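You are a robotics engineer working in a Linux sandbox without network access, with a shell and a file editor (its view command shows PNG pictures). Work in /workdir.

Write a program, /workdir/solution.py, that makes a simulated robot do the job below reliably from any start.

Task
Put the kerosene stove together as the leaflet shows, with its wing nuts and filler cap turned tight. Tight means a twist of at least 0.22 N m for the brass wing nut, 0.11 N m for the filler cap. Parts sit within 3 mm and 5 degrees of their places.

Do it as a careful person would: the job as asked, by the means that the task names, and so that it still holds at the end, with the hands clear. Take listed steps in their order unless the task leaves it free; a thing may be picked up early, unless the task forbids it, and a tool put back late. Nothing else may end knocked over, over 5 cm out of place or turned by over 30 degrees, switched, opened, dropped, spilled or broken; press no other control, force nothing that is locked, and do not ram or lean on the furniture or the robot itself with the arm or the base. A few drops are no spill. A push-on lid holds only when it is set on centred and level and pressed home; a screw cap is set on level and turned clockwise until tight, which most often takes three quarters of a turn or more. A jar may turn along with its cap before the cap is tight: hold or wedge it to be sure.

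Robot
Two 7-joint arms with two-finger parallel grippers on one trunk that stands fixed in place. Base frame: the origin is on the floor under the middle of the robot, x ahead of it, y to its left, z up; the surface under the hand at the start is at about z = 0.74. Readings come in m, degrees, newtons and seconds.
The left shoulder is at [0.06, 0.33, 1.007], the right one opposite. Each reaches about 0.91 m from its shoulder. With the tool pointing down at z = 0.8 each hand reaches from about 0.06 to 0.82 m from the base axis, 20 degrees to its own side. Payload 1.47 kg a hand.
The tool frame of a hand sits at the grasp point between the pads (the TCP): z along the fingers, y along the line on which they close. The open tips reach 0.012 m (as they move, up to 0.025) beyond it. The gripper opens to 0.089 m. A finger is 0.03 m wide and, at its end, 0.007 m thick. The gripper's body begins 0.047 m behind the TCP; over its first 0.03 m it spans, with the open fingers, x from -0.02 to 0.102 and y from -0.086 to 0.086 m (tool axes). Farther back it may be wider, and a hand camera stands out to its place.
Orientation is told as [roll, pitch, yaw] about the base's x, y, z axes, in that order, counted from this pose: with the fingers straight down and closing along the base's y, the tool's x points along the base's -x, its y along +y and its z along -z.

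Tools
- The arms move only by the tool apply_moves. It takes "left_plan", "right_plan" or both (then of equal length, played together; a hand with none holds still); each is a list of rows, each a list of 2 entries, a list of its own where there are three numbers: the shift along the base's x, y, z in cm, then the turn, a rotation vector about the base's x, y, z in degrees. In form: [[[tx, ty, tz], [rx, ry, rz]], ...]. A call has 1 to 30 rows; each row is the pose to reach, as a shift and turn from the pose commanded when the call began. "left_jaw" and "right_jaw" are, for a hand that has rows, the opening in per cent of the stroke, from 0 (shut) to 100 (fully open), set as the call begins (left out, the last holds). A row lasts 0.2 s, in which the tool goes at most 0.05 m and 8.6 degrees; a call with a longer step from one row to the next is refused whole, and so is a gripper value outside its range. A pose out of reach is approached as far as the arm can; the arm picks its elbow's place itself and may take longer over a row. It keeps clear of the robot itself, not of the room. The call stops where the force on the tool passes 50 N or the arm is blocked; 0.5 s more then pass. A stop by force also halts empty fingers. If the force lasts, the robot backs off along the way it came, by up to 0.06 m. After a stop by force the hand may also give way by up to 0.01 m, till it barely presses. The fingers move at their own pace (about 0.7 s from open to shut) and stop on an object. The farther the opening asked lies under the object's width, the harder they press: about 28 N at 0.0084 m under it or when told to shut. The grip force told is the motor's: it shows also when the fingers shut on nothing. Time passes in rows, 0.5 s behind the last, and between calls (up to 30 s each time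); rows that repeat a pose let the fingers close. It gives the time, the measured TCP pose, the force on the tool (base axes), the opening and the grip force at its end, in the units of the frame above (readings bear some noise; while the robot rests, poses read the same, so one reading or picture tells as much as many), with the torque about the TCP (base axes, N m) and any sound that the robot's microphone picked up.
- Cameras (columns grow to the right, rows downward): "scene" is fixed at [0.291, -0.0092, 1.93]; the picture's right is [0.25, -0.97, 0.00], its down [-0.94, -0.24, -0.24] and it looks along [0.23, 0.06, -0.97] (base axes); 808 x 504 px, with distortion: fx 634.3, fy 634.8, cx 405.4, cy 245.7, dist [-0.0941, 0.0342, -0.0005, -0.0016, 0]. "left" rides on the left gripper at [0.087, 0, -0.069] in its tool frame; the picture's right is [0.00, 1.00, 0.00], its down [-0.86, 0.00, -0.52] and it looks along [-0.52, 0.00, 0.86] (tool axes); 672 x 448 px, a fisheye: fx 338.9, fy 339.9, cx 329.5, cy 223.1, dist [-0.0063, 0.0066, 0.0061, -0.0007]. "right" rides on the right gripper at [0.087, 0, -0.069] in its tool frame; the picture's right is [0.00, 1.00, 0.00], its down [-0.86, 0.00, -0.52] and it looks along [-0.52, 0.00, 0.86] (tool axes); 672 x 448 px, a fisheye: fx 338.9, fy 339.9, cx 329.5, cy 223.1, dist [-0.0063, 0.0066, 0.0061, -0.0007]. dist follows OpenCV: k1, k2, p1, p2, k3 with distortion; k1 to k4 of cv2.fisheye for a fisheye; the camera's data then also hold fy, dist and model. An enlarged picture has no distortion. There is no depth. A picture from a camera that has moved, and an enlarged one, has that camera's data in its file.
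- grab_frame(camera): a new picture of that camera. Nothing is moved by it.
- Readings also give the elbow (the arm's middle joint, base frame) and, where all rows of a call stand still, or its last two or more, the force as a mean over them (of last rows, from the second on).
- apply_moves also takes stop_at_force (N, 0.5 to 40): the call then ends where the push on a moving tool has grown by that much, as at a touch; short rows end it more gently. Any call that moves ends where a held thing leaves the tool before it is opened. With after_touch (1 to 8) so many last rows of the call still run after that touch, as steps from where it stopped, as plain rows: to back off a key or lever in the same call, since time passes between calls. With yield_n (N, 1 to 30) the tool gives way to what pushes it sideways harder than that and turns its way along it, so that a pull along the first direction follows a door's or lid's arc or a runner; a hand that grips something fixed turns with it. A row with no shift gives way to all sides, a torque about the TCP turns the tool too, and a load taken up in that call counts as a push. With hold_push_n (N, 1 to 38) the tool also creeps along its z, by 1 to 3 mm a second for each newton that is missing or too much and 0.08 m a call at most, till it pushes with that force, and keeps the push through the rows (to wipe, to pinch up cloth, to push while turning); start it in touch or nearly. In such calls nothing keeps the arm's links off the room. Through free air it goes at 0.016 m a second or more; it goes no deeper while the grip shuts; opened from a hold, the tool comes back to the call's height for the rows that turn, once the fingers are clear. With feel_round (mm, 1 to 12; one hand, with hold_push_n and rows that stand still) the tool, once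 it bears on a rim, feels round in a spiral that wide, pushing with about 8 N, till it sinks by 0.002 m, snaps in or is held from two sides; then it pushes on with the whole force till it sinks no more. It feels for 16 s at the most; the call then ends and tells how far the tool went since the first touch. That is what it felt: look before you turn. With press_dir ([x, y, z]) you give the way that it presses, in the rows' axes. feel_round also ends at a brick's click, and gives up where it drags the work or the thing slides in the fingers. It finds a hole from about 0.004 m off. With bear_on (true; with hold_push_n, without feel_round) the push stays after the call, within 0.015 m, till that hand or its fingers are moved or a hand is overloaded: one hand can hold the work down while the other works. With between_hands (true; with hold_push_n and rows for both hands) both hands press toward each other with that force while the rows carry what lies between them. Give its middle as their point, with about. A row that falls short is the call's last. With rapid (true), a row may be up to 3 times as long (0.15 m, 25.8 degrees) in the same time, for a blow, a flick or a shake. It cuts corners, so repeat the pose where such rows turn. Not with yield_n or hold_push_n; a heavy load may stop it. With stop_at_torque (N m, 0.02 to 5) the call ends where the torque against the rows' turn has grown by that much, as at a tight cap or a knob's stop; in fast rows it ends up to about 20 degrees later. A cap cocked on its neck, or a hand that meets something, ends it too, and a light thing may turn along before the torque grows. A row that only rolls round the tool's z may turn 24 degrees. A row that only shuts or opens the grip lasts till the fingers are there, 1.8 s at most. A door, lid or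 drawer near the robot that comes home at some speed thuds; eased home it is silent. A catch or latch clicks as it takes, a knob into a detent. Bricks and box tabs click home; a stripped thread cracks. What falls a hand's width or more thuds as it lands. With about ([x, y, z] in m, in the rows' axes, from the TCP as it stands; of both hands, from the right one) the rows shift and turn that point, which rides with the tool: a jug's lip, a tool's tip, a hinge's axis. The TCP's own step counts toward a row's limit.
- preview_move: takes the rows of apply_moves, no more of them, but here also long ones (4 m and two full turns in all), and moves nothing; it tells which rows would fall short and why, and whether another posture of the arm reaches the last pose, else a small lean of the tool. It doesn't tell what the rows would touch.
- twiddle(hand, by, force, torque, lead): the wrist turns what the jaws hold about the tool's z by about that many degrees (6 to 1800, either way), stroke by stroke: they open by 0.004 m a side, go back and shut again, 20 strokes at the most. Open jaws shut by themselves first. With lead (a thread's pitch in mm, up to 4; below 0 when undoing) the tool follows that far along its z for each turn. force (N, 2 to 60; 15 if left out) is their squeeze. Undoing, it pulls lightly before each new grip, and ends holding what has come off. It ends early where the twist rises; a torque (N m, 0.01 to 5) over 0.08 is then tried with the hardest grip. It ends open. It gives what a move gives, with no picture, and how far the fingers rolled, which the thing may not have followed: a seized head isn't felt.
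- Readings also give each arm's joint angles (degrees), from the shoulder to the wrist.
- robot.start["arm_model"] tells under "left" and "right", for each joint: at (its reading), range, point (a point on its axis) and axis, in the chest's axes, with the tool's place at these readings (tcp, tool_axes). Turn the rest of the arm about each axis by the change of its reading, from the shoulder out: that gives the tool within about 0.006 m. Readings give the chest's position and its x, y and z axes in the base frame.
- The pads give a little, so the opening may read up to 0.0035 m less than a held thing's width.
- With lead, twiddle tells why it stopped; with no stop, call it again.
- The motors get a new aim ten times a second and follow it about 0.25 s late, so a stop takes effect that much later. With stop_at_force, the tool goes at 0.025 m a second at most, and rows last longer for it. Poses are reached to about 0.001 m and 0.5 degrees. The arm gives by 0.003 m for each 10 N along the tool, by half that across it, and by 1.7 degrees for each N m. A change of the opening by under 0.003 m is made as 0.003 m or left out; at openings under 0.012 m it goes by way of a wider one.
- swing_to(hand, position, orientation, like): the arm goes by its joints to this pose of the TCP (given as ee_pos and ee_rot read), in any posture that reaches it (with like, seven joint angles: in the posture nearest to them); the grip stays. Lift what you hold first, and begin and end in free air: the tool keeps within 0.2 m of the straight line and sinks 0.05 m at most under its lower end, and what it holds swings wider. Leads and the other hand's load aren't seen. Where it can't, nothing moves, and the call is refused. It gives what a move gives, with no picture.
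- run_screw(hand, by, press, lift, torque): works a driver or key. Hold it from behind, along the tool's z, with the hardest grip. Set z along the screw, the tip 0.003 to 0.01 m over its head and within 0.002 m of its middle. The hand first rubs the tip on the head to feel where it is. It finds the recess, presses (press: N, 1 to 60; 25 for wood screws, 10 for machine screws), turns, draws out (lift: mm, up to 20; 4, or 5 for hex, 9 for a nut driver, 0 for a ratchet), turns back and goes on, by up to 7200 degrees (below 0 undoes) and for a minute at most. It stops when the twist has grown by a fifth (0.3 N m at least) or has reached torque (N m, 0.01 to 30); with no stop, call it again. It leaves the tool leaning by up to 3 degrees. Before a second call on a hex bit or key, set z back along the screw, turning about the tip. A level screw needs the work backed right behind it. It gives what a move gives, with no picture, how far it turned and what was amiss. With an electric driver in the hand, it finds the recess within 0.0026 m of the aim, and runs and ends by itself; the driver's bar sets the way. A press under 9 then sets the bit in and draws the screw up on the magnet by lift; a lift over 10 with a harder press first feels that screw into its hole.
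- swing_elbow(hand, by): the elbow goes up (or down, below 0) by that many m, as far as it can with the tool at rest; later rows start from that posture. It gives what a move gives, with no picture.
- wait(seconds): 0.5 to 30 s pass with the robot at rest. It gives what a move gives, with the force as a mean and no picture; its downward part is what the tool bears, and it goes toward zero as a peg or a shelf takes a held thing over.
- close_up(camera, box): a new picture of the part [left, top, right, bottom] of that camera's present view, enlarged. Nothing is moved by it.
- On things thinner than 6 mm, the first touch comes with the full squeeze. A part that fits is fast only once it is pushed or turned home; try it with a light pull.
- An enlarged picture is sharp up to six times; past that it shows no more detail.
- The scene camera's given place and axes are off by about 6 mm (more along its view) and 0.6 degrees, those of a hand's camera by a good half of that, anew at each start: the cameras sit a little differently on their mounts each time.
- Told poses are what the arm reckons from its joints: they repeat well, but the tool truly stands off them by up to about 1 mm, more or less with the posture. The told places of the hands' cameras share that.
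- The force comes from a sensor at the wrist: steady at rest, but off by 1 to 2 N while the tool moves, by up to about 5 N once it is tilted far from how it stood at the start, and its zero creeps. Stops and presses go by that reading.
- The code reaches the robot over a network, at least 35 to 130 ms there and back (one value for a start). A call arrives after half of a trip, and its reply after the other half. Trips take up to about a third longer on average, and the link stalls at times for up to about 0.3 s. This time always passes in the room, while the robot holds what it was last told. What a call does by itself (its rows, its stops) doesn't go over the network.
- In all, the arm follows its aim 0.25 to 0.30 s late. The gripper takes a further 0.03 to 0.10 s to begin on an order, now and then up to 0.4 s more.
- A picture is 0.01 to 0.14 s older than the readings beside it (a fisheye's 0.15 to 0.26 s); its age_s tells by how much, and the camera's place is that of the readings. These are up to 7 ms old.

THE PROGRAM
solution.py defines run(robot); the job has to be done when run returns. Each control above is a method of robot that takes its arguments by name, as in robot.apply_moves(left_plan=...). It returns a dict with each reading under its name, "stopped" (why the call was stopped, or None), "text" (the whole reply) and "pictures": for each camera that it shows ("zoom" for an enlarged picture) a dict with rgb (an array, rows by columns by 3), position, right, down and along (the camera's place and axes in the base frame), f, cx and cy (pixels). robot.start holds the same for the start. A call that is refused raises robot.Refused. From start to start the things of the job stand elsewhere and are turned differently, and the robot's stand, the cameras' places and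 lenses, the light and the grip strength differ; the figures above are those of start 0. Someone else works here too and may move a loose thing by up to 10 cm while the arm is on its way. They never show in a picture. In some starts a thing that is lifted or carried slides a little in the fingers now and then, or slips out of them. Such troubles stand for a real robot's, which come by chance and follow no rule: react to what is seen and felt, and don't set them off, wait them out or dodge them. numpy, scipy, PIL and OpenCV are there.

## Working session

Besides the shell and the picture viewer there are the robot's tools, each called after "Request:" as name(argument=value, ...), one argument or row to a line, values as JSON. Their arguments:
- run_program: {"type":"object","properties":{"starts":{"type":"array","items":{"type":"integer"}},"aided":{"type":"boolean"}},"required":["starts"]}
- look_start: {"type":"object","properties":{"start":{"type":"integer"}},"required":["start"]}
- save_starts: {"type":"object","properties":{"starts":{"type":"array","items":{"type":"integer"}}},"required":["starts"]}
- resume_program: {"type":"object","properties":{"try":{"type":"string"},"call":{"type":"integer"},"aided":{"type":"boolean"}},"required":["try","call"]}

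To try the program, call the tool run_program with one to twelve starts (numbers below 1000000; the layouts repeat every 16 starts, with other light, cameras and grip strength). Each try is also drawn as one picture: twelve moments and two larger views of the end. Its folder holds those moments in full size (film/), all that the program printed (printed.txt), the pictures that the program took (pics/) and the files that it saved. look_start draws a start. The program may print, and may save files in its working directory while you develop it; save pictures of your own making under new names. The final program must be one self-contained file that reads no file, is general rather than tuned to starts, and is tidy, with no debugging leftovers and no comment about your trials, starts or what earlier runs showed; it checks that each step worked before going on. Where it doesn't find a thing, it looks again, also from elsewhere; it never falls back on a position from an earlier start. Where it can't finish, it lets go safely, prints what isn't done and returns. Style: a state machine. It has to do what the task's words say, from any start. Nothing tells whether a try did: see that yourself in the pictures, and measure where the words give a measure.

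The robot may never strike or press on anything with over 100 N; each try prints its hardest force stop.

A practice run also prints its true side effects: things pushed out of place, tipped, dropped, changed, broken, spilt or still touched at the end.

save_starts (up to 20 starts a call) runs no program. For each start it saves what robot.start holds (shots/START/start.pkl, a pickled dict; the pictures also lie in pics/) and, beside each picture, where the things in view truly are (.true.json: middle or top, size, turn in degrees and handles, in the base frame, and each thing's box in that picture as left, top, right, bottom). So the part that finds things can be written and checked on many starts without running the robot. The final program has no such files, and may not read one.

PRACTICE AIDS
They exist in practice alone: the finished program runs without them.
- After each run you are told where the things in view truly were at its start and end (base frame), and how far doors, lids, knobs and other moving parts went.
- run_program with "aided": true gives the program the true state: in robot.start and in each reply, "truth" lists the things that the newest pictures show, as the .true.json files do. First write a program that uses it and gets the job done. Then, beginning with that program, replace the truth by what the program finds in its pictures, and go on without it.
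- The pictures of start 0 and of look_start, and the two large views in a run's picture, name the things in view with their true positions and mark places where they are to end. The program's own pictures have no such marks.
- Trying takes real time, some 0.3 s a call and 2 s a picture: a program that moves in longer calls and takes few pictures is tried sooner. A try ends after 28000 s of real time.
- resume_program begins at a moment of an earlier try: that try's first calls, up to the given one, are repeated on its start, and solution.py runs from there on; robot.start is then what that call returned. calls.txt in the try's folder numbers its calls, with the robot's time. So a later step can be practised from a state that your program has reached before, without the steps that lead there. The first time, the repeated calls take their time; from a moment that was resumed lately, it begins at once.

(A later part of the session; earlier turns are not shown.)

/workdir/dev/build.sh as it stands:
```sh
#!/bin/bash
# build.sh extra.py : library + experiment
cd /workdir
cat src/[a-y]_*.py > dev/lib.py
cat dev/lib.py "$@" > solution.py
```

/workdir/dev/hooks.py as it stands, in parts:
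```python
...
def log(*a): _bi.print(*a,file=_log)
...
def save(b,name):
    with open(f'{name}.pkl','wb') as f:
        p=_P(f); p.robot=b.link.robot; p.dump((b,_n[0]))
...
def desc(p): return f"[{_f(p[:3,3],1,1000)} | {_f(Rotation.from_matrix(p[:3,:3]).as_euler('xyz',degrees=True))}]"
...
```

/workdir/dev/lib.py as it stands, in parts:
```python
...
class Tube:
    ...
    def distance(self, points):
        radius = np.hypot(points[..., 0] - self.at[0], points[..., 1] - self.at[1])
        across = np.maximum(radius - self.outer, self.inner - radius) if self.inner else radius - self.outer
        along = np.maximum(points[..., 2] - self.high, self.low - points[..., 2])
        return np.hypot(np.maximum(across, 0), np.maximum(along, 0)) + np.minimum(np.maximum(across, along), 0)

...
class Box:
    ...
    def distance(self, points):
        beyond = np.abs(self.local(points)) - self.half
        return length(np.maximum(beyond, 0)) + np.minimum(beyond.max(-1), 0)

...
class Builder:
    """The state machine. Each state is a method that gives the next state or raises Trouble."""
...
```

Request:
run_program(
  starts=[149,150,151,152,153,154,155,156,157,158,159,160],
)

```text
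start 149: the program ran to its end; ended at 1501 s after 764 calls; force stops 0; side effects: none; picture: runs/058_start149/film.png
truly, at the start (base frame, m): stove tank middle [0.482, 0.057, 0.845], turned -90.0 degrees; stove wick middle [0.335, 0.479, 0.778], turned -82.0 degrees; stove wick middle [0.34, 0.448, 0.778], turned -82.0 degrees; stove wick middle [0.344, 0.416, 0.778], turned -82.0 degrees; stove wick middle [0.349, 0.384, 0.778], turned -82.0 degrees; stove wick middle [0.353, 0.353, 0.778], turned -82.0 degrees; stove wick middle [0.358, 0.321, 0.778], turned -82.0 degrees; fuel dipstick middle [0.325, 0.311, 0.746], turned -170.0 degrees; narrow flame sleeve middle [0.438, -0.412, 0.774], turned -22.0 degrees; flame spreader middle [0.543, -0.424, 0.754], turned 110.0 degrees; wide flame sleeve middle [0.324, -0.384, 0.779], turned -16.0 degrees; stove chimney middle [0.342, -0.165, 0.782], turned -92.0 degrees; stove top plate middle [0.552, 0.33, 0.746], turned 93.0 degrees; pan ring middle [0.548, -0.227, 0.76], turned -102.0 degrees; brass wing nut middle [0.283, 0.192, 0.749], turned -19.0 degrees; brass wing nut middle [0.318, -0.029, 0.749], turned 110.0 degrees
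truly, at the end (base frame, m): stove tank middle [0.482, 0.057, 0.845], turned -90.0 degrees; stove wick middle [0.482, 0.091, 0.83], turned 90.0 degrees; stove wick middle [0.452, 0.074, 0.83], turned -29.0 degrees; stove wick middle [0.452, 0.04, 0.83], turned 165.0 degrees; fuel dipstick middle [0.529, -0.025, 0.825], turned 105.0 degrees; narrow flame sleeve middle [0.482, 0.057, 0.872], turned -82.0 degrees; flame spreader middle [0.482, 0.058, 0.912], turned -176.0 degrees; wide flame sleeve middle [0.482, 0.057, 0.877], turned 119.0 degrees; stove chimney middle [0.482, 0.057, 0.88], turned 163.0 degrees; stove top plate middle [0.483, 0.056, 0.936], turned 150.0 degrees; pan ring middle [0.48, 0.064, 0.946], turned 108.0 degrees; brass wing nut middle [0.434, -0.027, 0.942], turned -138.0 degrees; brass wing nut middle [0.578, 0.057, 0.942], turned 163.0 degrees; brass wing nut middle [0.434, 0.14, 0.942], turned -80.0 degrees; filler cap middle [0.389, 0.057, 0.811], turned -6.0 degrees; wick block middle [0.37, 0.394, 0.755], turned -72.0 degrees
Done: wick.
Done: wick.
Done: wick.
Done: wick.
Done: wick.
Done: wick.
Done: dipstick.
Done: cap.
Done: narrow sleeve.
Done: spreader.
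Done: wide sleeve.
Done: chimney.
Done: plate.
Done: nut.
Done: nut.
Done: nut.
Done: pan ring.
The stove is put together.

start 150: the program ran to its end; ended at 885 s after 432 calls; force stops 0; side effects: none; picture: runs/058_start150/film.png
truly, at the start (base frame, m): stove tank middle [0.59, 0.129, 0.845], turned -90.0 degrees; stove wick middle [0.426, 0.47, 0.778], turned -94.0 degrees; stove wick middle [0.423, 0.438, 0.778], turned -94.0 degrees; stove wick middle [0.421, 0.406, 0.778], turned -94.0 degrees; stove wick middle [0.418, 0.374, 0.778], turned -94.0 degrees; stove wick middle [0.416, 0.342, 0.778], turned -94.0 degrees; stove wick middle [0.413, 0.311, 0.778], turned -94.0 degrees; fuel dipstick middle [0.455, 0.435, 0.746], turned 164.0 degrees; narrow flame sleeve middle [0.543, -0.365, 0.774], turned -111.0 degrees; flame spreader middle [0.698, -0.393, 0.754], turned -163.0 degrees; wide flame sleeve middle [0.465, -0.256, 0.779], turned -78.0 degrees; stove chimney middle [0.432, -0.109, 0.782], turned -85.0 degrees; stove top plate middle [0.66, 0.447, 0.746], turned -114.0 degrees; pan ring middle [0.656, -0.182, 0.76], turned -101.0 degrees; brass wing nut middle [0.41, 0.198, 0.749], turned -52.0 degrees; brass wing nut middle [0.39, 0.122, 0.749], turned 37.0 degrees
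truly, at the end (base frame, m): stove tank middle [0.59, 0.129, 0.845], turned -90.0 degrees; stove wick middle [0.59, 0.095, 0.83], turned -91.0 degrees; stove wick middle [0.619, 0.111, 0.83], turned -34.0 degrees; stove wick middle [0.619, 0.145, 0.83], turned -150.0 degrees; stove wick middle [0.59, 0.163, 0.83], turned -90.0 degrees; stove wick middle [0.56, 0.146, 0.83], turned -59.0 degrees; stove wick middle [0.56, 0.112, 0.83], turned -75.0 degrees; fuel dipstick middle [0.455, 0.435, 0.746], turned 164.0 degrees; narrow flame sleeve middle [0.543, -0.365, 0.774], turned -111.0 degrees; flame spreader middle [0.698, -0.393, 0.754], turned -163.0 degrees; wide flame sleeve middle [0.465, -0.256, 0.779], turned -78.0 degrees; stove chimney middle [0.432, -0.109, 0.782], turned -85.0 degrees; stove top plate middle [0.66, 0.447, 0.746], turned -114.0 degrees; pan ring middle [0.656, -0.182, 0.76], turned -101.0 degrees; brass wing nut middle [0.41, 0.198, 0.749], turned -52.0 degrees; brass wing nut middle [0.39, 0.122, 0.749], turned 37.0 degrees
Done: wick.
Done: wick.
Done: wick.
Done: wick.
Done: wick.
Done: wick.
Looking again for the dipstick.
Looking again for the dipstick.
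Looking again for the dipstick.
Looking again for the dipstick.
Looking again for the dipstick.
Looking again for the dipstick.
Looking again for the dipstick.
Looking again for the dipstick.
Not done: dipstick, cap, narrow sleeve, spreader, wide sleeve, chimney, plate, nut, nut, nut, pan ring.

start 151: the program ran to its end; ended at 1722 s after 809 calls; force stops 0; side effects: none; picture: runs/058_start151/film.png
truly, at the start (base frame, m): stove tank middle [0.625, 0.05, 0.845], turned -90.0 degrees; stove wick middle [0.503, 0.401, 0.778], turned -91.0 degrees; stove wick middle [0.502, 0.369, 0.778], turned -91.0 degrees; stove wick middle [0.502, 0.337, 0.778], turned -91.0 degrees; stove wick middle [0.501, 0.305, 0.778], turned -91.0 degrees; stove wick middle [0.5, 0.273, 0.778], turned -91.0 degrees; stove wick middle [0.499, 0.241, 0.778], turned -91.0 degrees; fuel dipstick middle [0.424, 0.472, 0.746], turned -138.0 degrees; narrow flame sleeve middle [0.773, -0.458, 0.774], turned 50.0 degrees; flame spreader middle [0.593, -0.445, 0.754], turned -96.0 degrees; wide flame sleeve middle [0.515, -0.323, 0.779], turned 160.0 degrees; stove chimney middle [0.503, -0.15, 0.782], turned -90.0 degrees; stove top plate middle [0.698, 0.352, 0.746], turned 163.0 degrees; pan ring middle [0.705, -0.215, 0.76], turned -80.0 degrees; brass wing nut middle [0.428, 0.177, 0.749], turned 95.0 degrees; brass wing nut middle [0.473, 0.127, 0.749], turned -39.0 degrees
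truly, at the end (base frame, m): stove tank middle [0.559, 0.046, 0.845], turned -87.0 degrees; stove wick middle [0.56, 0.012, 0.83], turned -93.0 degrees; stove wick middle [0.589, 0.03, 0.83], turned 154.0 degrees; stove wick middle [0.587, 0.064, 0.83], turned 46.0 degrees; stove wick middle [0.557, 0.08, 0.83], turned -68.0 degrees; stove wick middle [0.529, 0.061, 0.83], turned 137.0 degrees; fuel dipstick middle [0.61, -0.033, 0.825], turned 138.0 degrees; narrow flame sleeve middle [0.56, 0.046, 0.872], turned 23.0 degrees; flame spreader middle [0.559, 0.046, 0.912], turned 132.0 degrees; wide flame sleeve middle [0.559, 0.046, 0.877], turned -92.0 degrees; stove chimney middle [0.559, 0.045, 0.88], turned -12.0 degrees; stove top plate middle [0.557, 0.047, 0.936], turned 153.0 degrees; pan ring middle [0.554, 0.037, 0.946], turned -105.0 degrees; brass wing nut middle [0.515, -0.039, 0.942], turned 39.0 degrees; brass wing nut middle [0.507, 0.127, 0.942], turned -76.0 degrees; brass wing nut middle [0.655, 0.051, 0.942], turned -18.0 degrees
Setback: the fingers didn't close on the nut as they should.
The nut stands elsewhere now.
Done: wick.
Done: wick.
Done: wick.
Done: wick.
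Setback: the wick didn't come up with the hand.
Done: wick.
Done: wick.
Done: dipstick.
Done: cap.
Done: narrow sleeve.
Done: spreader.
Done: wide sleeve.
Done: chimney.
Done: plate.
Done: nut.
Done: nut.
Done: nut.
Done: pan ring.
The stove is put together.

start 152: the program ran to its end; ended at 1448 s after 740 calls; force stops 0; side effects: none; picture: runs/058_start152/film.png
truly, at the start (base frame, m): stove tank middle [0.505, 0.014, 0.845], turned -89.0 degrees; stove wick middle [0.376, 0.421, 0.778], turned -81.0 degrees; stove wick middle [0.381, 0.39, 0.778], turned -81.0 degrees; stove wick middle [0.385, 0.358, 0.778], turned -81.0 degrees; stove wick middle [0.39, 0.326, 0.778], turned -81.0 degrees; stove wick middle [0.395, 0.295, 0.778], turned -81.0 degrees; stove wick middle [0.4, 0.263, 0.778], turned -81.0 degrees; fuel dipstick middle [0.332, 0.453, 0.746], turned 117.0 degrees; narrow flame sleeve middle [0.397, -0.494, 0.774], turned -129.0 degrees; flame spreader middle [0.617, -0.436, 0.754], turned -27.0 degrees; wide flame sleeve middle [0.408, -0.353, 0.779], turned -80.0 degrees; stove chimney middle [0.385, -0.186, 0.782], turned -89.0 degrees; stove top plate middle [0.618, 0.37, 0.746], turned -119.0 degrees; pan ring middle [0.594, -0.24, 0.76], turned -98.0 degrees; brass wing nut middle [0.342, -0.086, 0.749], turned -64.0 degrees; brass wing nut middle [0.314, 0.25, 0.749], turned 94.0 degrees
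truly, at the end (base frame, m): stove tank middle [0.505, 0.014, 0.845], turned -89.0 degrees; stove wick middle [0.505, 0.049, 0.83], turned -85.0 degrees; stove wick middle [0.475, 0.031, 0.83], turned 169.0 degrees; stove wick middle [0.476, -0.003, 0.83], turned 12.0 degrees; fuel dipstick middle [0.553, -0.067, 0.825], turned -179.0 degrees; narrow flame sleeve middle [0.505, 0.014, 0.872], turned -174.0 degrees; flame spreader middle [0.505, 0.013, 0.912], turned 48.0 degrees; wide flame sleeve middle [0.506, 0.014, 0.877], turned -65.0 degrees; stove chimney middle [0.505, 0.014, 0.88], turned -104.0 degrees; stove top plate middle [0.505, 0.014, 0.936], turned 151.0 degrees; pan ring middle [0.502, 0.023, 0.946], turned 109.0 degrees; brass wing nut middle [0.456, 0.097, 0.942], turned 105.0 degrees; brass wing nut middle [0.458, -0.069, 0.942], turned 33.0 degrees; brass wing nut middle [0.601, 0.015, 0.942], turned 162.0 degrees; filler cap middle [0.412, 0.013, 0.811], turned 96.0 degrees; wick block middle [0.384, 0.331, 0.755], turned -80.0 degrees
Done: wick.
Done: wick.
Done: wick.
Done: wick.
Done: wick.
Done: wick.
Done: dipstick.
Done: cap.
Done: narrow sleeve.
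Done: spreader.
Done: wide sleeve.
Done: chimney.
Done: plate.
Done: nut.
Done: nut.
The rack stands elsewhere now.
Done: nut.
Done: pan ring.
The stove is put together.

start 153: the program ran to its end; ended at 1366 s after 690 calls; force stops 0; side effects: none; picture: runs/058_start153/film.png
truly, at the start (base frame, m): stove tank middle [0.575, 0.2, 0.845], turned -90.0 degrees; stove wick middle [0.406, 0.577, 0.778], turned -86.0 degrees; stove wick middle [0.408, 0.545, 0.778], turned -86.0 degrees; stove wick middle [0.41, 0.513, 0.778], turned -86.0 degrees; stove wick middle [0.412, 0.481, 0.778], turned -86.0 degrees; stove wick middle [0.414, 0.449, 0.778], turned -86.0 degrees; stove wick middle [0.416, 0.417, 0.778], turned -86.0 degrees; fuel dipstick middle [0.477, 0.528, 0.746], turned 81.0 degrees; narrow flame sleeve middle [0.517, -0.271, 0.774], turned 130.0 degrees; flame spreader middle [0.645, -0.268, 0.754], turned 37.0 degrees; wide flame sleeve middle [0.398, -0.212, 0.779], turned 161.0 degrees; stove chimney middle [0.457, -0.006, 0.782], turned -85.0 degrees; stove top plate middle [0.68, 0.489, 0.746], turned -25.0 degrees; pan ring middle [0.65, -0.073, 0.76], turned -80.0 degrees; brass wing nut middle [0.419, 0.255, 0.749], turned 142.0 degrees; brass wing nut middle [0.498, -0.202, 0.749], turned 154.0 degrees
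truly, at the end (base frame, m): stove tank middle [0.575, 0.2, 0.845], turned -90.0 degrees; stove wick middle [0.575, 0.166, 0.83], turned 120.0 degrees; stove wick middle [0.604, 0.183, 0.83], turned 149.0 degrees; stove wick middle [0.604, 0.217, 0.83], turned -121.0 degrees; stove wick middle [0.545, 0.183, 0.83], turned -14.0 degrees; fuel dipstick middle [0.621, 0.118, 0.825], turned 135.0 degrees; narrow flame sleeve middle [0.575, 0.2, 0.872], turned 70.0 degrees; flame spreader middle [0.575, 0.2, 0.912], turned -157.0 degrees; wide flame sleeve middle [0.575, 0.2, 0.877], turned -109.0 degrees; stove chimney middle [0.574, 0.2, 0.88], turned 155.0 degrees; stove top plate middle [0.576, 0.2, 0.936], turned -90.0 degrees; pan ring middle [0.574, 0.192, 0.946], turned -108.0 degrees; brass wing nut middle [0.671, 0.2, 0.942], turned -21.0 degrees; brass wing nut middle [0.527, 0.117, 0.942], turned -142.0 degrees; brass wing nut middle [0.527, 0.283, 0.942], turned -79.0 degrees; filler cap middle [0.482, 0.2, 0.811], turned 135.0 degrees
Done: wick.
Done: wick.
Done: wick.
Done: wick.
Done: wick.
Done: wick.
Done: dipstick.
Done: cap.
Done: narrow sleeve.
Done: spreader.
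Done: wide sleeve.
Done: chimney.
Done: plate.
Done: nut.
Done: nut.
Done: nut.
Done: pan ring.
The stove is put together.

start 154: the program ran to its end; ended at 1420 s after 702 calls; force stops 0; side effects: none; picture: runs/058_start154/film.png
truly, at the start (base frame, m): stove tank middle [0.564, 0.117, 0.845], turned -97.0 degrees; stove wick middle [0.361, 0.513, 0.778], turned -85.0 degrees; stove wick middle [0.364, 0.481, 0.778], turned -85.0 degrees; stove wick middle [0.367, 0.449, 0.778], turned -85.0 degrees; stove wick middle [0.369, 0.417, 0.778], turned -85.0 degrees; stove wick middle [0.372, 0.385, 0.778], turned -85.0 degrees; stove wick middle [0.374, 0.353, 0.778], turned -85.0 degrees; fuel dipstick middle [0.318, -0.029, 0.746], turned -74.0 degrees; narrow flame sleeve middle [0.593, -0.286, 0.774], turned 74.0 degrees; flame spreader middle [0.447, -0.374, 0.754], turned 18.0 degrees; wide flame sleeve middle [0.386, -0.228, 0.779], turned 103.0 degrees; stove chimney middle [0.408, -0.094, 0.782], turned -178.0 degrees; stove top plate middle [0.595, 0.439, 0.746], turned 95.0 degrees; pan ring middle [0.602, -0.127, 0.76], turned -85.0 degrees; brass wing nut middle [0.36, 0.247, 0.749], turned -164.0 degrees; brass wing nut middle [0.356, 0.197, 0.749], turned -23.0 degrees
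truly, at the end (base frame, m): stove tank middle [0.564, 0.117, 0.845], turned -97.0 degrees; stove wick middle [0.56, 0.083, 0.83], turned -96.0 degrees; stove wick middle [0.591, 0.096, 0.83], turned 141.0 degrees; stove wick middle [0.533, 0.104, 0.83], turned 142.0 degrees; fuel dipstick middle [0.6, 0.03, 0.825], turned 135.0 degrees; narrow flame sleeve middle [0.565, 0.117, 0.872], turned -158.0 degrees; flame spreader middle [0.565, 0.117, 0.912], turned -49.0 degrees; wide flame sleeve middle [0.563, 0.117, 0.877], turned -38.0 degrees; stove chimney middle [0.564, 0.117, 0.88], turned -110.0 degrees; stove top plate middle [0.563, 0.118, 0.936], turned 143.0 degrees; pan ring middle [0.56, 0.11, 0.946], turned -115.0 degrees; brass wing nut middle [0.659, 0.105, 0.942], turned 144.0 degrees; brass wing nut middle [0.506, 0.04, 0.942], turned -156.0 degrees; brass wing nut middle [0.526, 0.205, 0.942], turned 174.0 degrees; filler cap middle [0.472, 0.128, 0.811], turned -115.0 degrees; wick block middle [0.369, 0.423, 0.755], turned -85.0 degrees
Done: wick.
Done: wick.
Done: wick.
Done: wick.
Done: wick.
Done: wick.
Done: dipstick.
Done: cap.
Done: narrow sleeve.
Done: spreader.
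Done: wide sleeve.
Done: chimney.
Done: plate.
Done: nut.
Done: nut.
Done: nut.
Done: pan ring.
The stove is put together.

start 155: the program ran to its end; ended at 1561 s after 785 calls; force stops 0; side effects: none; picture: runs/058_start155/film.png
truly, at the start (base frame, m): stove tank middle [0.714, 0.162, 0.845], turned -89.0 degrees; stove wick middle [0.561, 0.54, 0.778], turned -94.0 degrees; stove wick middle [0.559, 0.508, 0.778], turned -94.0 degrees; stove wick middle [0.557, 0.476, 0.778], turned -94.0 degrees; stove wick middle [0.554, 0.444, 0.778], turned -94.0 degrees; stove wick middle [0.552, 0.413, 0.778], turned -94.0 degrees; stove wick middle [0.55, 0.381, 0.778], turned -94.0 degrees; fuel dipstick middle [0.513, 0.387, 0.746], turned -9.0 degrees; narrow flame sleeve middle [0.635, -0.354, 0.774], turned -13.0 degrees; flame spreader middle [0.773, -0.327, 0.754], turned -127.0 degrees; wide flame sleeve middle [0.589, -0.206, 0.779], turned -80.0 degrees; stove chimney middle [0.619, -0.06, 0.782], turned -93.0 degrees; stove top plate middle [0.755, 0.42, 0.746], turned -90.0 degrees; pan ring middle [0.814, -0.156, 0.76], turned -93.0 degrees; brass wing nut middle [0.682, 0.583, 0.749], turned -80.0 degrees; brass wing nut middle [0.559, 0.249, 0.749], turned 36.0 degrees
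truly, at the end (base frame, m): stove tank middle [0.606, 0.168, 0.845], turned -89.0 degrees; stove wick middle [0.607, 0.134, 0.83], turned -80.0 degrees; stove wick middle [0.636, 0.151, 0.83], turned 146.0 degrees; stove wick middle [0.635, 0.185, 0.83], turned -146.0 degrees; stove wick middle [0.606, 0.202, 0.83], turned 82.0 degrees; stove wick middle [0.576, 0.184, 0.83], turned -29.0 degrees; stove wick middle [0.577, 0.15, 0.83], turned -150.0 degrees; fuel dipstick middle [0.654, 0.086, 0.825], turned 166.0 degrees; narrow flame sleeve middle [0.606, 0.167, 0.872], turned 123.0 degrees; flame spreader middle [0.606, 0.168, 0.912], turned -125.0 degrees; wide flame sleeve middle [0.607, 0.167, 0.877], turned 36.0 degrees; stove chimney middle [0.606, 0.168, 0.88], turned -47.0 degrees; stove top plate middle [0.605, 0.168, 0.936], turned -89.0 degrees; pan ring middle [0.612, 0.163, 0.946], turned -35.0 degrees; brass wing nut middle [0.702, 0.169, 0.942], turned -114.0 degrees; brass wing nut middle [0.557, 0.25, 0.942], turned 42.0 degrees
Done: wick.
Done: wick.
Done: wick.
Done: wick.
Done: wick.
Done: wick.
Done: dipstick.
Done: cap.
Done: narrow sleeve.
Done: spreader.
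Done: wide sleeve.
Done: chimney.
Done: plate.
Done: nut.
Done: nut.
Done: nut.
Done: pan ring.
The stove is put together.

start 156: the program ran to its end; ended at 1473 s after 741 calls; force stops 0; side effects: none; picture: runs/058_start156/film.png
truly, at the start (base frame, m): stove tank middle [0.545, 0.228, 0.845], turned -83.0 degrees; stove wick middle [0.373, 0.567, 0.778], turned -89.0 degrees; stove wick middle [0.374, 0.535, 0.778], turned -89.0 degrees; stove wick middle [0.374, 0.503, 0.778], turned -89.0 degrees; stove wick middle [0.374, 0.471, 0.778], turned -89.0 degrees; stove wick middle [0.375, 0.439, 0.778], turned -89.0 degrees; stove wick middle [0.375, 0.407, 0.778], turned -89.0 degrees; fuel dipstick middle [0.37, 0.65, 0.746], turned 61.0 degrees; narrow flame sleeve middle [0.487, -0.241, 0.774], turned -174.0 degrees; flame spreader middle [0.673, -0.234, 0.754], turned 25.0 degrees; wide flame sleeve middle [0.392, -0.136, 0.779], turned -112.0 degrees; stove chimney middle [0.386, 0.014, 0.782], turned -97.0 degrees; stove top plate middle [0.581, 0.501, 0.746], turned 93.0 degrees; pan ring middle [0.6, -0.036, 0.76], turned 102.0 degrees; brass wing nut middle [0.387, 0.212, 0.749], turned -109.0 degrees; brass wing nut middle [0.43, 0.556, 0.749], turned -87.0 degrees
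truly, at the end (base frame, m): stove tank middle [0.545, 0.228, 0.845], turned -83.0 degrees; stove wick middle [0.576, 0.214, 0.83], turned 156.0 degrees; stove wick middle [0.571, 0.248, 0.83], turned -143.0 degrees; stove wick middle [0.54, 0.261, 0.83], turned -83.0 degrees; stove wick middle [0.513, 0.241, 0.83], turned 156.0 degrees; fuel dipstick middle [0.601, 0.152, 0.825], turned 172.0 degrees; narrow flame sleeve middle [0.545, 0.227, 0.872], turned 118.0 degrees; flame spreader middle [0.545, 0.227, 0.912], turned 17.0 degrees; wide flame sleeve middle [0.544, 0.228, 0.877], turned -180.0 degrees; stove chimney middle [0.545, 0.228, 0.88], turned -60.0 degrees; stove top plate middle [0.543, 0.226, 0.936], turned 37.0 degrees; pan ring middle [0.542, 0.218, 0.946], turned -101.0 degrees; brass wing nut middle [0.64, 0.24, 0.942], turned -8.0 degrees; brass wing nut middle [0.487, 0.304, 0.942], turned -68.0 degrees; brass wing nut middle [0.507, 0.139, 0.942], turned 41.0 degrees; filler cap middle [0.452, 0.216, 0.811], turned 94.0 degrees
Done: wick.
Done: wick.
Done: wick.
Done: wick.
Done: wick.
Done: wick.
Done: dipstick.
Done: cap.
Done: narrow sleeve.
Done: spreader.
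Done: wide sleeve.
Done: chimney.
Done: plate.
Done: nut.
Done: nut.
Done: nut.
Done: pan ring.
The stove is put together.

start 157: the program ran to its end; ended at 1542 s after 764 calls; force stops 0; side effects: none; picture: runs/058_start157/film.png
truly, at the start (base frame, m): stove tank middle [0.575, 0.05, 0.845], turned -90.0 degrees; stove wick middle [0.442, 0.409, 0.778], turned -95.0 degrees; stove wick middle [0.439, 0.377, 0.778], turned -95.0 degrees; stove wick middle [0.436, 0.346, 0.778], turned -95.0 degrees; stove wick middle [0.434, 0.314, 0.778], turned -95.0 degrees; stove wick middle [0.431, 0.282, 0.778], turned -95.0 degrees; stove wick middle [0.428, 0.25, 0.778], turned -95.0 degrees; fuel dipstick middle [0.375, 0.341, 0.746], turned -1.0 degrees; narrow flame sleeve middle [0.61, -0.355, 0.774], turned -68.0 degrees; flame spreader middle [0.635, -0.485, 0.754], turned 152.0 degrees; wide flame sleeve middle [0.429, -0.325, 0.779], turned -57.0 degrees; stove chimney middle [0.455, -0.149, 0.782], turned -95.0 degrees; stove top plate middle [0.626, 0.346, 0.746], turned -98.0 degrees; pan ring middle [0.665, -0.177, 0.76], turned -88.0 degrees; brass wing nut middle [0.427, 0.153, 0.749], turned 93.0 degrees; brass wing nut middle [0.426, 0.11, 0.749], turned 170.0 degrees
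truly, at the end (base frame, m): stove tank middle [0.571, 0.058, 0.845], turned -87.0 degrees; stove wick middle [0.572, 0.024, 0.83], turned -88.0 degrees; stove wick middle [0.601, 0.043, 0.83], turned -178.0 degrees; stove wick middle [0.599, 0.077, 0.83], turned 47.0 degrees; stove wick middle [0.569, 0.092, 0.83], turned -102.0 degrees; fuel dipstick middle [0.622, -0.021, 0.825], turned -147.0 degrees; narrow flame sleeve middle [0.571, 0.059, 0.872], turned -80.0 degrees; flame spreader middle [0.571, 0.059, 0.912], turned 63.0 degrees; wide flame sleeve middle [0.57, 0.059, 0.877], turned 65.0 degrees; stove chimney middle [0.571, 0.059, 0.88], turned -63.0 degrees; stove top plate middle [0.57, 0.059, 0.936], turned -87.0 degrees; pan ring middle [0.568, 0.05, 0.946], turned -105.0 degrees; brass wing nut middle [0.667, 0.063, 0.942], turned -14.0 degrees; brass wing nut middle [0.527, -0.027, 0.942], turned 48.0 degrees; brass wing nut middle [0.519, 0.139, 0.942], turned -77.0 degrees; filler cap middle [0.478, 0.054, 0.811], turned 159.0 degrees
Done: wick.
Done: wick.
Done: wick.
Done: wick.
Done: wick.
Done: wick.
Done: dipstick.
Done: cap.
Done: narrow sleeve.
Done: spreader.
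The chimney stands elsewhere now.
Done: wide sleeve.
Done: chimney.
Done: plate.
Done: nut.
Done: nut.
Done: nut.
Done: pan ring.
The stove is put together.

start 158: the program ran to its end; ended at 1483 s after 736 calls; force stops 0; side effects: none; picture: runs/058_start158/film.png
truly, at the start (base frame, m): stove tank middle [0.653, 0.205, 0.845], turned -92.0 degrees; stove wick middle [0.411, 0.544, 0.778], turned -93.0 degrees; stove wick middle [0.41, 0.512, 0.778], turned -93.0 degrees; stove wick middle [0.408, 0.48, 0.778], turned -93.0 degrees; stove wick middle [0.406, 0.448, 0.778], turned -93.0 degrees; stove wick middle [0.405, 0.416, 0.778], turned -93.0 degrees; stove wick middle [0.403, 0.384, 0.778], turned -93.0 degrees; fuel dipstick middle [0.387, 0.653, 0.746], turned -76.0 degrees; narrow flame sleeve middle [0.557, -0.304, 0.774], turned -111.0 degrees; flame spreader middle [0.669, -0.262, 0.754], turned 165.0 degrees; wide flame sleeve middle [0.48, -0.134, 0.779], turned 87.0 degrees; stove chimney middle [0.434, 0.031, 0.782], turned -94.0 degrees; stove top plate middle [0.606, 0.599, 0.746], turned 174.0 degrees; pan ring middle [0.651, -0.027, 0.76], turned -93.0 degrees; brass wing nut middle [0.697, 0.364, 0.749], turned 173.0 degrees; brass wing nut middle [0.451, 0.18, 0.749], turned 140.0 degrees
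truly, at the end (base frame, m): stove tank middle [0.616, 0.216, 0.845], turned -93.0 degrees; stove wick middle [0.587, 0.234, 0.83], turned 175.0 degrees; fuel dipstick middle [0.658, 0.131, 0.825], turned 161.0 degrees; narrow flame sleeve middle [0.615, 0.216, 0.872], turned 20.0 degrees; flame spreader middle [0.616, 0.215, 0.912], turned -64.0 degrees; wide flame sleeve middle [0.616, 0.216, 0.877], turned -142.0 degrees; stove chimney middle [0.616, 0.216, 0.88], turned -113.0 degrees; stove top plate middle [0.616, 0.217, 0.936], turned 147.0 degrees; pan ring middle [0.614, 0.226, 0.946], turned 105.0 degrees; brass wing nut middle [0.711, 0.21, 0.942], turned -19.0 degrees; brass wing nut middle [0.573, 0.301, 0.942], turned -82.0 degrees; brass wing nut middle [0.563, 0.135, 0.942], turned 37.0 degrees; filler cap middle [0.523, 0.221, 0.811], turned 99.0 degrees; wick block middle [0.407, 0.454, 0.755], turned -93.0 degrees
Done: wick.
Done: wick.
Done: wick.
Done: wick.
Done: wick.
Done: wick.
Done: dipstick.
Done: cap.
Done: narrow sleeve.
Done: spreader.
Done: wide sleeve.
Done: chimney.
Done: plate.
Done: nut.
Done: nut.
Done: nut.
Done: pan ring.
The stove is put together.

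start 159: the program ran to its end; ended at 1417 s after 722 calls; force stops 0; side effects: none; picture: runs/058_start159/film.png
truly, at the start (base frame, m): stove tank middle [0.555, 0.1, 0.845], turned -94.0 degrees; stove wick middle [0.375, 0.454, 0.778], turned -90.0 degrees; stove wick middle [0.375, 0.422, 0.778], turned -90.0 degrees; stove wick middle [0.375, 0.39, 0.778], turned -90.0 degrees; stove wick middle [0.375, 0.358, 0.778], turned -90.0 degrees; stove wick middle [0.375, 0.326, 0.778], turned -90.0 degrees; stove wick middle [0.374, 0.294, 0.778], turned -90.0 degrees; fuel dipstick middle [0.318, 0.053, 0.746], turned -107.0 degrees; narrow flame sleeve middle [0.542, -0.413, 0.774], turned 172.0 degrees; flame spreader middle [0.427, -0.222, 0.754], turned 98.0 degrees; wide flame sleeve middle [0.42, -0.347, 0.779], turned -128.0 degrees; stove chimney middle [0.403, -0.1, 0.782], turned -90.0 degrees; stove top plate middle [0.579, 0.407, 0.746], turned -68.0 degrees; pan ring middle [0.594, -0.148, 0.76], turned -92.0 degrees; brass wing nut middle [0.36, 0.183, 0.749], turned -176.0 degrees; brass wing nut middle [0.312, 0.343, 0.749], turned 98.0 degrees
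truly, at the end (base frame, m): stove tank middle [0.554, 0.1, 0.845], turned -94.0 degrees; stove wick middle [0.552, 0.066, 0.83], turned -88.0 degrees; stove wick middle [0.583, 0.081, 0.83], turned -154.0 degrees; stove wick middle [0.585, 0.115, 0.83], turned -157.0 degrees; stove wick middle [0.557, 0.134, 0.83], turned -92.0 degrees; stove wick middle [0.526, 0.119, 0.83], turned 146.0 degrees; stove wick middle [0.524, 0.085, 0.83], turned 146.0 degrees; fuel dipstick middle [0.596, 0.015, 0.825], turned -164.0 degrees; narrow flame sleeve middle [0.554, 0.1, 0.872], turned 79.0 degrees; flame spreader middle [0.554, 0.099, 0.912], turned 109.0 degrees; wide flame sleeve middle [0.555, 0.1, 0.877], turned 19.0 degrees; stove chimney middle [0.554, 0.099, 0.88], turned -141.0 degrees; stove top plate middle [0.553, 0.1, 0.936], turned 26.0 degrees; pan ring middle [0.559, 0.094, 0.946], turned -40.0 degrees; brass wing nut middle [0.512, 0.186, 0.942], turned -82.0 degrees; brass wing nut middle [0.501, 0.02, 0.942], turned 29.0 degrees
Done: wick.
Done: wick.
Done: wick.
Done: wick.
Done: wick.
Done: wick.
Done: dipstick.
Done: cap.
Done: narrow sleeve.
Done: spreader.
Done: wide sleeve.
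Done: chimney.
Done: plate.
Done: nut.
Done: nut.
Done: nut.
Done: pan ring.
The stove is put together.

start 160: the program ran to its end; ended at 1398 s after 706 calls; force stops 0; side effects: none; picture: runs/058_start160/film.png
truly, at the start (base frame, m): stove tank middle [0.564, 0.18, 0.845], turned -74.0 degrees; stove wick middle [0.374, 0.5, 0.778], turned -93.0 degrees; stove wick middle [0.372, 0.468, 0.778], turned -93.0 degrees; stove wick middle [0.371, 0.436, 0.778], turned -93.0 degrees; stove wick middle [0.369, 0.404, 0.778], turned -93.0 degrees; stove wick middle [0.368, 0.372, 0.778], turned -93.0 degrees; stove wick middle [0.366, 0.34, 0.778], turned -93.0 degrees; fuel dipstick middle [0.347, 0.596, 0.746], turned -128.0 degrees; narrow flame sleeve middle [0.434, -0.197, 0.774], turned -118.0 degrees; flame spreader middle [0.531, -0.257, 0.754], turned 176.0 degrees; wide flame sleeve middle [0.505, -0.381, 0.779], turned 106.0 degrees; stove chimney middle [0.384, -0.048, 0.782], turned -88.0 degrees; stove top plate middle [0.565, 0.492, 0.746], turned 102.0 degrees; pan ring middle [0.605, -0.1, 0.76], turned -84.0 degrees; brass wing nut middle [0.392, 0.222, 0.749], turned -74.0 degrees; brass wing nut middle [0.366, 0.089, 0.749], turned -141.0 degrees
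truly, at the end (base frame, m): stove tank middle [0.564, 0.181, 0.845], turned -74.0 degrees; stove wick middle [0.574, 0.147, 0.83], turned -77.0 degrees; stove wick middle [0.555, 0.213, 0.83], turned -75.0 degrees; stove wick middle [0.531, 0.189, 0.83], turned 167.0 degrees; stove wick middle [0.54, 0.156, 0.83], turned 166.0 degrees; fuel dipstick middle [0.631, 0.114, 0.825], turned -180.0 degrees; narrow flame sleeve middle [0.565, 0.18, 0.872], turned 168.0 degrees; flame spreader middle [0.565, 0.181, 0.912], turned -50.0 degrees; wide flame sleeve middle [0.564, 0.18, 0.877], turned -163.0 degrees; stove chimney middle [0.564, 0.181, 0.88], turned 19.0 degrees; stove top plate middle [0.565, 0.18, 0.936], turned 46.0 degrees; pan ring middle [0.556, 0.178, 0.946], turned -164.0 degrees; brass wing nut middle [0.657, 0.206, 0.942], turned 178.0 degrees; brass wing nut middle [0.54, 0.088, 0.942], turned -130.0 degrees; brass wing nut middle [0.496, 0.248, 0.942], turned 107.0 degrees; filler cap middle [0.475, 0.155, 0.811], turned 121.0 degrees
Done: wick.
Done: wick.
Done: wick.
Done: wick.
Done: wick.
Done: wick.
Done: dipstick.
Done: cap.
Done: narrow sleeve.
Done: spreader.
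Done: wide sleeve.
Done: chimney.
Done: plate.
Done: nut.
Done: nut.
Done: nut.
Done: pan ring.
The stove is put together.
```

```bash
cd /workdir; for d in runs/058_*; do cp -al $d/pics $d/kept; done; cp solution.py bak/solution_058.py; cat dev/nv.py; ls runs/058_start150/kept | grep -v json | tr '\n' ' ' | sed 's/.png//g' | cut -c1-2500; head -5 runs/058_start150/calls.txt | cut -c1-200
```

```text
# views of a run without a log
import sys, json, glob, os
sys.path.insert(0,'/workdir/dev')
from rv import *
def nview(run,n,w=0.02,mount=np.eye(4),white=None):
    f=glob.glob(f'/workdir/runs/{run}/kept/{n:03d}_*.json')[0][:-5]
    j=json.load(open(f+'.json')); j['rgb']=np.array(Image.open(f+'.png').convert('RGB')); j.setdefault('f',j.get('fx'))
    v=View(j,None,mount,white)
    nview.pose=v.told@inverse(CAMERA)
    v.hand=Thing('hand',hand_shape(w),nview.pose)
    return v
000_left 000_right 000_scene 009_left 011_left 014_left 016_left 018_left 023_right 026_right 028_right 031_right 033_right 036_zoom 038_zoom 041_zoom 043_zoom 049_zoom 051_zoom 054_zoom 056_zoom 060_zoom 064_zoom 066_zoom 069_zoom 071_zoom 074_zoom 076_zoom 079_left 081_left 083_left 085_left 088_left 092_right 094_right 097_right 099_right 101_right 106_zoom 109_zoom 111_zoom 113_zoom 116_left 117_zoom 124_left 126_zoom 133_zoom 135_left 136_zoom 143_left 145_zoom 152_zoom 154_left 155_zoom 162_left 164_zoom 170_zoom 173_left 174_zoom 180_left 182_zoom 189_zoom 191_left 192_zoom 199_left 201_zoom 207_zoom 210_left 211_zoom 217_left 219_zoom 226_zoom 228_left 230_left 232_left 234_left 236_left 241_right 243_right 245_right 247_right 249_right 254_zoom 256_zoom 258_left 260_left 262_left 265_left 267_left 271_right 273_right 275_right 277_right 279_right 284_zoom 286_zoom 288_zoom 291_zoom 293_left 295_left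 297_left 299_left 301_left 305_right 307_right 310_right 312_right 314_right 318_zoom 320_zoom 323_left 325_left 327_left 329_left 331_left 335_right 337_right 339_right 341_right 343_right 348_zoom 350_zoom 352_zoom 354_zoom 357_left 359_left 361_left 363_left 365_left 369_right 371_right 373_right 375_right 377_right 382_zoom 384_zoom 386_left 388_left 390_left 392_left 394_left 399_right 401_right 403_right 405_right 407_right 411_zoom 413_zoom 415_left 417_left 420_left 422_left 424_left 428_right 430_right 432_right 434_right 436_right 440_zoom 443_zoom 445_left 447_left 449_left 451_left 453_left 457_right 459_right 461_right 463_right 465_right 470_zoom 472_zoom 474_zoom 476_zoom 
1 2.1 s apply_moves
2 3.8 s apply_moves
3 7.8 s swing_to
4 11.5 s swing_to
5 12.9 s swing_to
```

View /workdir/runs/058_start150/film.png

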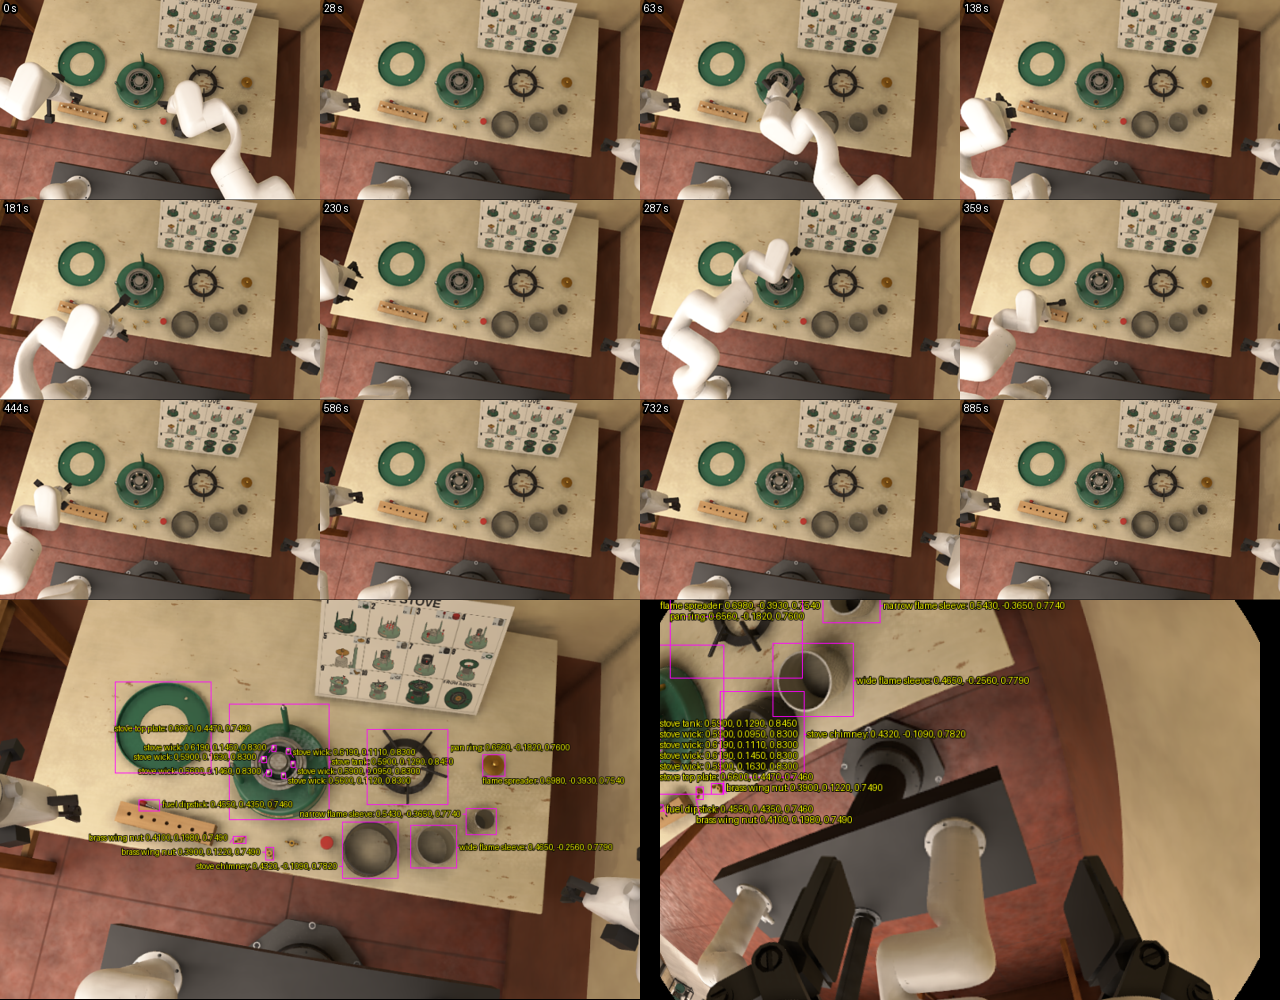

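```bash
cd /workdir; python3 - <<'E'
from PIL import Image, ImageDraw
import glob
ns=[60,64,66,69,71,74,76,106,109,111,113,254,256,284,286,288,291,318]
W=240; im=Image.new('RGB',(W*6,W*3))
for i,n in enumerate(ns):
    p=Image.open(glob.glob(f'runs/058_start150/kept/{n:03d}_*.png')[0]).convert('RGB'); p.thumbnail((W,W)); ImageDraw.Draw(p).text((3,3),str(n),fill=(0,255,255)); im.paste(p,(i%6*W,i//6*W))
im.save('v/m150.png')
E
for r in runs/0*_start{70,86,102,118,134}; do [ -f $r/log.txt ] && { echo $r; grep -m6 "dipstick" $r/log.txt | cut -c1-200; }; done
```

```text
runs/042_start70
  search discover dipstick [(0.6, '[499.5,451.7,743.3 | -6.4,83.8,171.0]')]
  fit review dipstick M(0.33,20) d-0.6,-0.8,0.0 r-0.1,0.0,-0.6 s0.0
  search review dipstick [(0.6, '[496.5,438.3,743.1 | 12.2,83.4,176.7]')]
>> The dipstick stands elsewhere now.
  fit review dipstick M(0.32,20) d-1.0,-1.7,0.0 r-0.3,0.1,-2.9 s-0.0
  search review dipstick [(0.58, '[496.0,438.3,743.0 | 6.7,83.5,171.0]')]
runs/043_start70
  search discover dipstick 83.5 []
  search discover dipstick 83.5 [(0.82, '[450.4,409.9,744.1 | 0.1,84.5,78.9]')]
  find_lie confirm dipstick M(0.81,107) d-1.9,-0.1,-1.2 r1.5,-0.3,-3.2 s0.4
  fit review dipstick M(0.92,67) d-0.6,0.7,-0.0 r-0.0,0.0,-0.2 s-0.6
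  fit review dipstick M(0.70,53) d0.8,0.1,-0.0 r-0.0,0.0,0.9 s-1.2
  fit review dipstick M(0.00,0) d0.0,0.0,0.0 r0.0,0.0,0.0 s0.0
runs/045_start86
  search discover dipstick 83.5 []
  search discover dipstick 83.5 [(0.86, '[449.5,410.5,743.0 | -0.0,83.2,75.5]')]
  find_lie confirm dipstick M(0.86,134) d0.4,-0.4,0.8 r-0.0,0.0,0.2 s-0.3
  fit_on_table confirm dipstick M(0.91,71) d0.0,0.2,-0.1 r0.2,-0.0,0.0 s0.2
  fit_on_table confirm dipstick M(0.95,73) d0.0,-0.0,-0.0 r0.0,-0.0,-0.0 s-0.5
  fit review dipstick M(0.87,78) d-1.8,1.1,-0.0 r0.0,-0.0,-2.1 s-0.9
runs/050_start118
  search best dipstick 83.5 []
  search best dipstick 83.5 [(0.9, '[449.8,411.0,743.2 | -0.0,83.5,76.6]')]
  find_lie confirm dipstick M(0.83,110) d-1.0,-1.0,0.0 r-0.0,0.0,-0.8 s0.6
  fit_at_rest confirm dipstick M(0.98,90) d0.1,-0.0,0.0 r0.0,0.0,0.1 s0.4
  fit_at_rest confirm dipstick M(0.95,38) d0.2,0.7,0.0 r-0.0,-0.0,-0.0 s-0.3
  fit review dipstick M(0.80,47) d-3.3,0.9,-0.0 r0.0,-0.0,-3.2 s-0.2
```

View /workdir/v/m150.png

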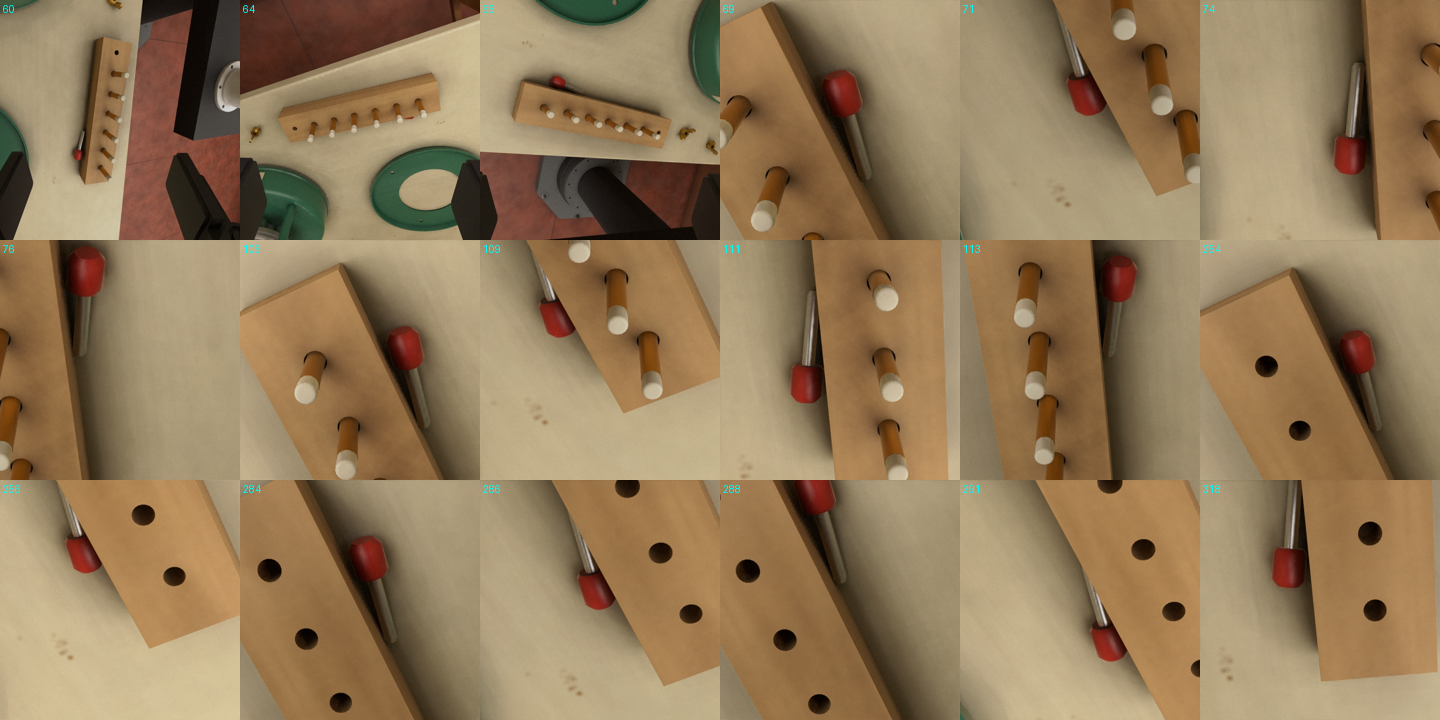

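```bash
cd /workdir; grep -n -A6 "def overlaps" src/*.py; cat > dev/r3.py <<'E'
_ov=overlaps
def overlaps(thing,others):
    r=_ov(thing,others)
    if thing.kind=='dipstick': log('  overlaps',r,desc(thing.pose),round(1000*min(o.distance(thing.skin).min() for o in others),1),[desc(o.pose) for o in others if o.kind=='rack'])
    return r
def run(robot):
    b=Builder(robot); b.seats=[]; b.run()
E
dev/build.sh dev/hooks.py dev/r3.py
```

```text
src/a_geometry.py:326:def overlaps(thing, others):
src/a_geometry.py-327-    """Whether the thing reaches into one of the others, or is one of them seen twice."""
src/a_geometry.py-328-    return any(other.distance(thing.skin).min() < -4 * MM
src/a_geometry.py-329-               or (other.kind == thing.kind and length(other.middle - thing.middle) < 8 * MM) for other in others)
src/a_geometry.py-330-
src/a_geometry.py-331-
src/a_geometry.py-332-def hidden(points, eyes, blockers):
```

Request:
resume_program(
  try="058_start150",
  call=0,
)

```text
refused: call: 1 to 432 in that try
```

```bash
cd /workdir; ls -d runs/059*; grep -v "^#" runs/059_start150/log.txt | sed -E 's/ +/ /g' | cut -c1-200 | head -70
```

```text
ls: cannot access 'runs/059*': No such file or directory
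grep: runs/059_start150/log.txt: No such file or directory
```

Request:
run_program(
  starts=[150],
)

```text
start 150: the program ran to its end; ended at 252 s after 93 calls; force stops 0; side effects: none; picture: runs/059_start150/film.png
truly, at the start (base frame, m): stove tank middle [0.59, 0.129, 0.845], turned -90.0 degrees; stove wick middle [0.426, 0.47, 0.778], turned -94.0 degrees; stove wick middle [0.423, 0.438, 0.778], turned -94.0 degrees; stove wick middle [0.421, 0.406, 0.778], turned -94.0 degrees; stove wick middle [0.418, 0.374, 0.778], turned -94.0 degrees; stove wick middle [0.416, 0.342, 0.778], turned -94.0 degrees; stove wick middle [0.413, 0.311, 0.778], turned -94.0 degrees; fuel dipstick middle [0.455, 0.435, 0.746], turned 164.0 degrees; narrow flame sleeve middle [0.543, -0.365, 0.774], turned -111.0 degrees; flame spreader middle [0.698, -0.393, 0.754], turned -163.0 degrees; wide flame sleeve middle [0.465, -0.256, 0.779], turned -78.0 degrees; stove chimney middle [0.432, -0.109, 0.782], turned -85.0 degrees; stove top plate middle [0.66, 0.447, 0.746], turned -114.0 degrees; pan ring middle [0.656, -0.182, 0.76], turned -101.0 degrees; brass wing nut middle [0.41, 0.198, 0.749], turned -52.0 degrees; brass wing nut middle [0.39, 0.122, 0.749], turned 37.0 degrees
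truly, at the end (base frame, m): stove tank middle [0.59, 0.129, 0.845], turned -90.0 degrees; stove wick middle [0.426, 0.47, 0.778], turned -94.0 degrees; stove wick middle [0.423, 0.438, 0.778], turned -94.0 degrees; stove wick middle [0.421, 0.406, 0.778], turned -94.0 degrees; stove wick middle [0.418, 0.374, 0.778], turned -94.0 degrees; stove wick middle [0.416, 0.342, 0.778], turned -94.0 degrees; stove wick middle [0.413, 0.311, 0.778], turned -94.0 degrees; fuel dipstick middle [0.455, 0.435, 0.746], turned 164.0 degrees; narrow flame sleeve middle [0.543, -0.365, 0.774], turned -111.0 degrees; flame spreader middle [0.698, -0.393, 0.754], turned -163.0 degrees; wide flame sleeve middle [0.465, -0.256, 0.779], turned -78.0 degrees; stove chimney middle [0.432, -0.109, 0.782], turned -85.0 degrees; stove top plate middle [0.66, 0.447, 0.746], turned -114.0 degrees; pan ring middle [0.656, -0.182, 0.76], turned -101.0 degrees; brass wing nut middle [0.41, 0.198, 0.749], turned -52.0 degrees; brass wing nut middle [0.39, 0.122, 0.749], turned 37.0 degrees
#93 The stove is put together.
```

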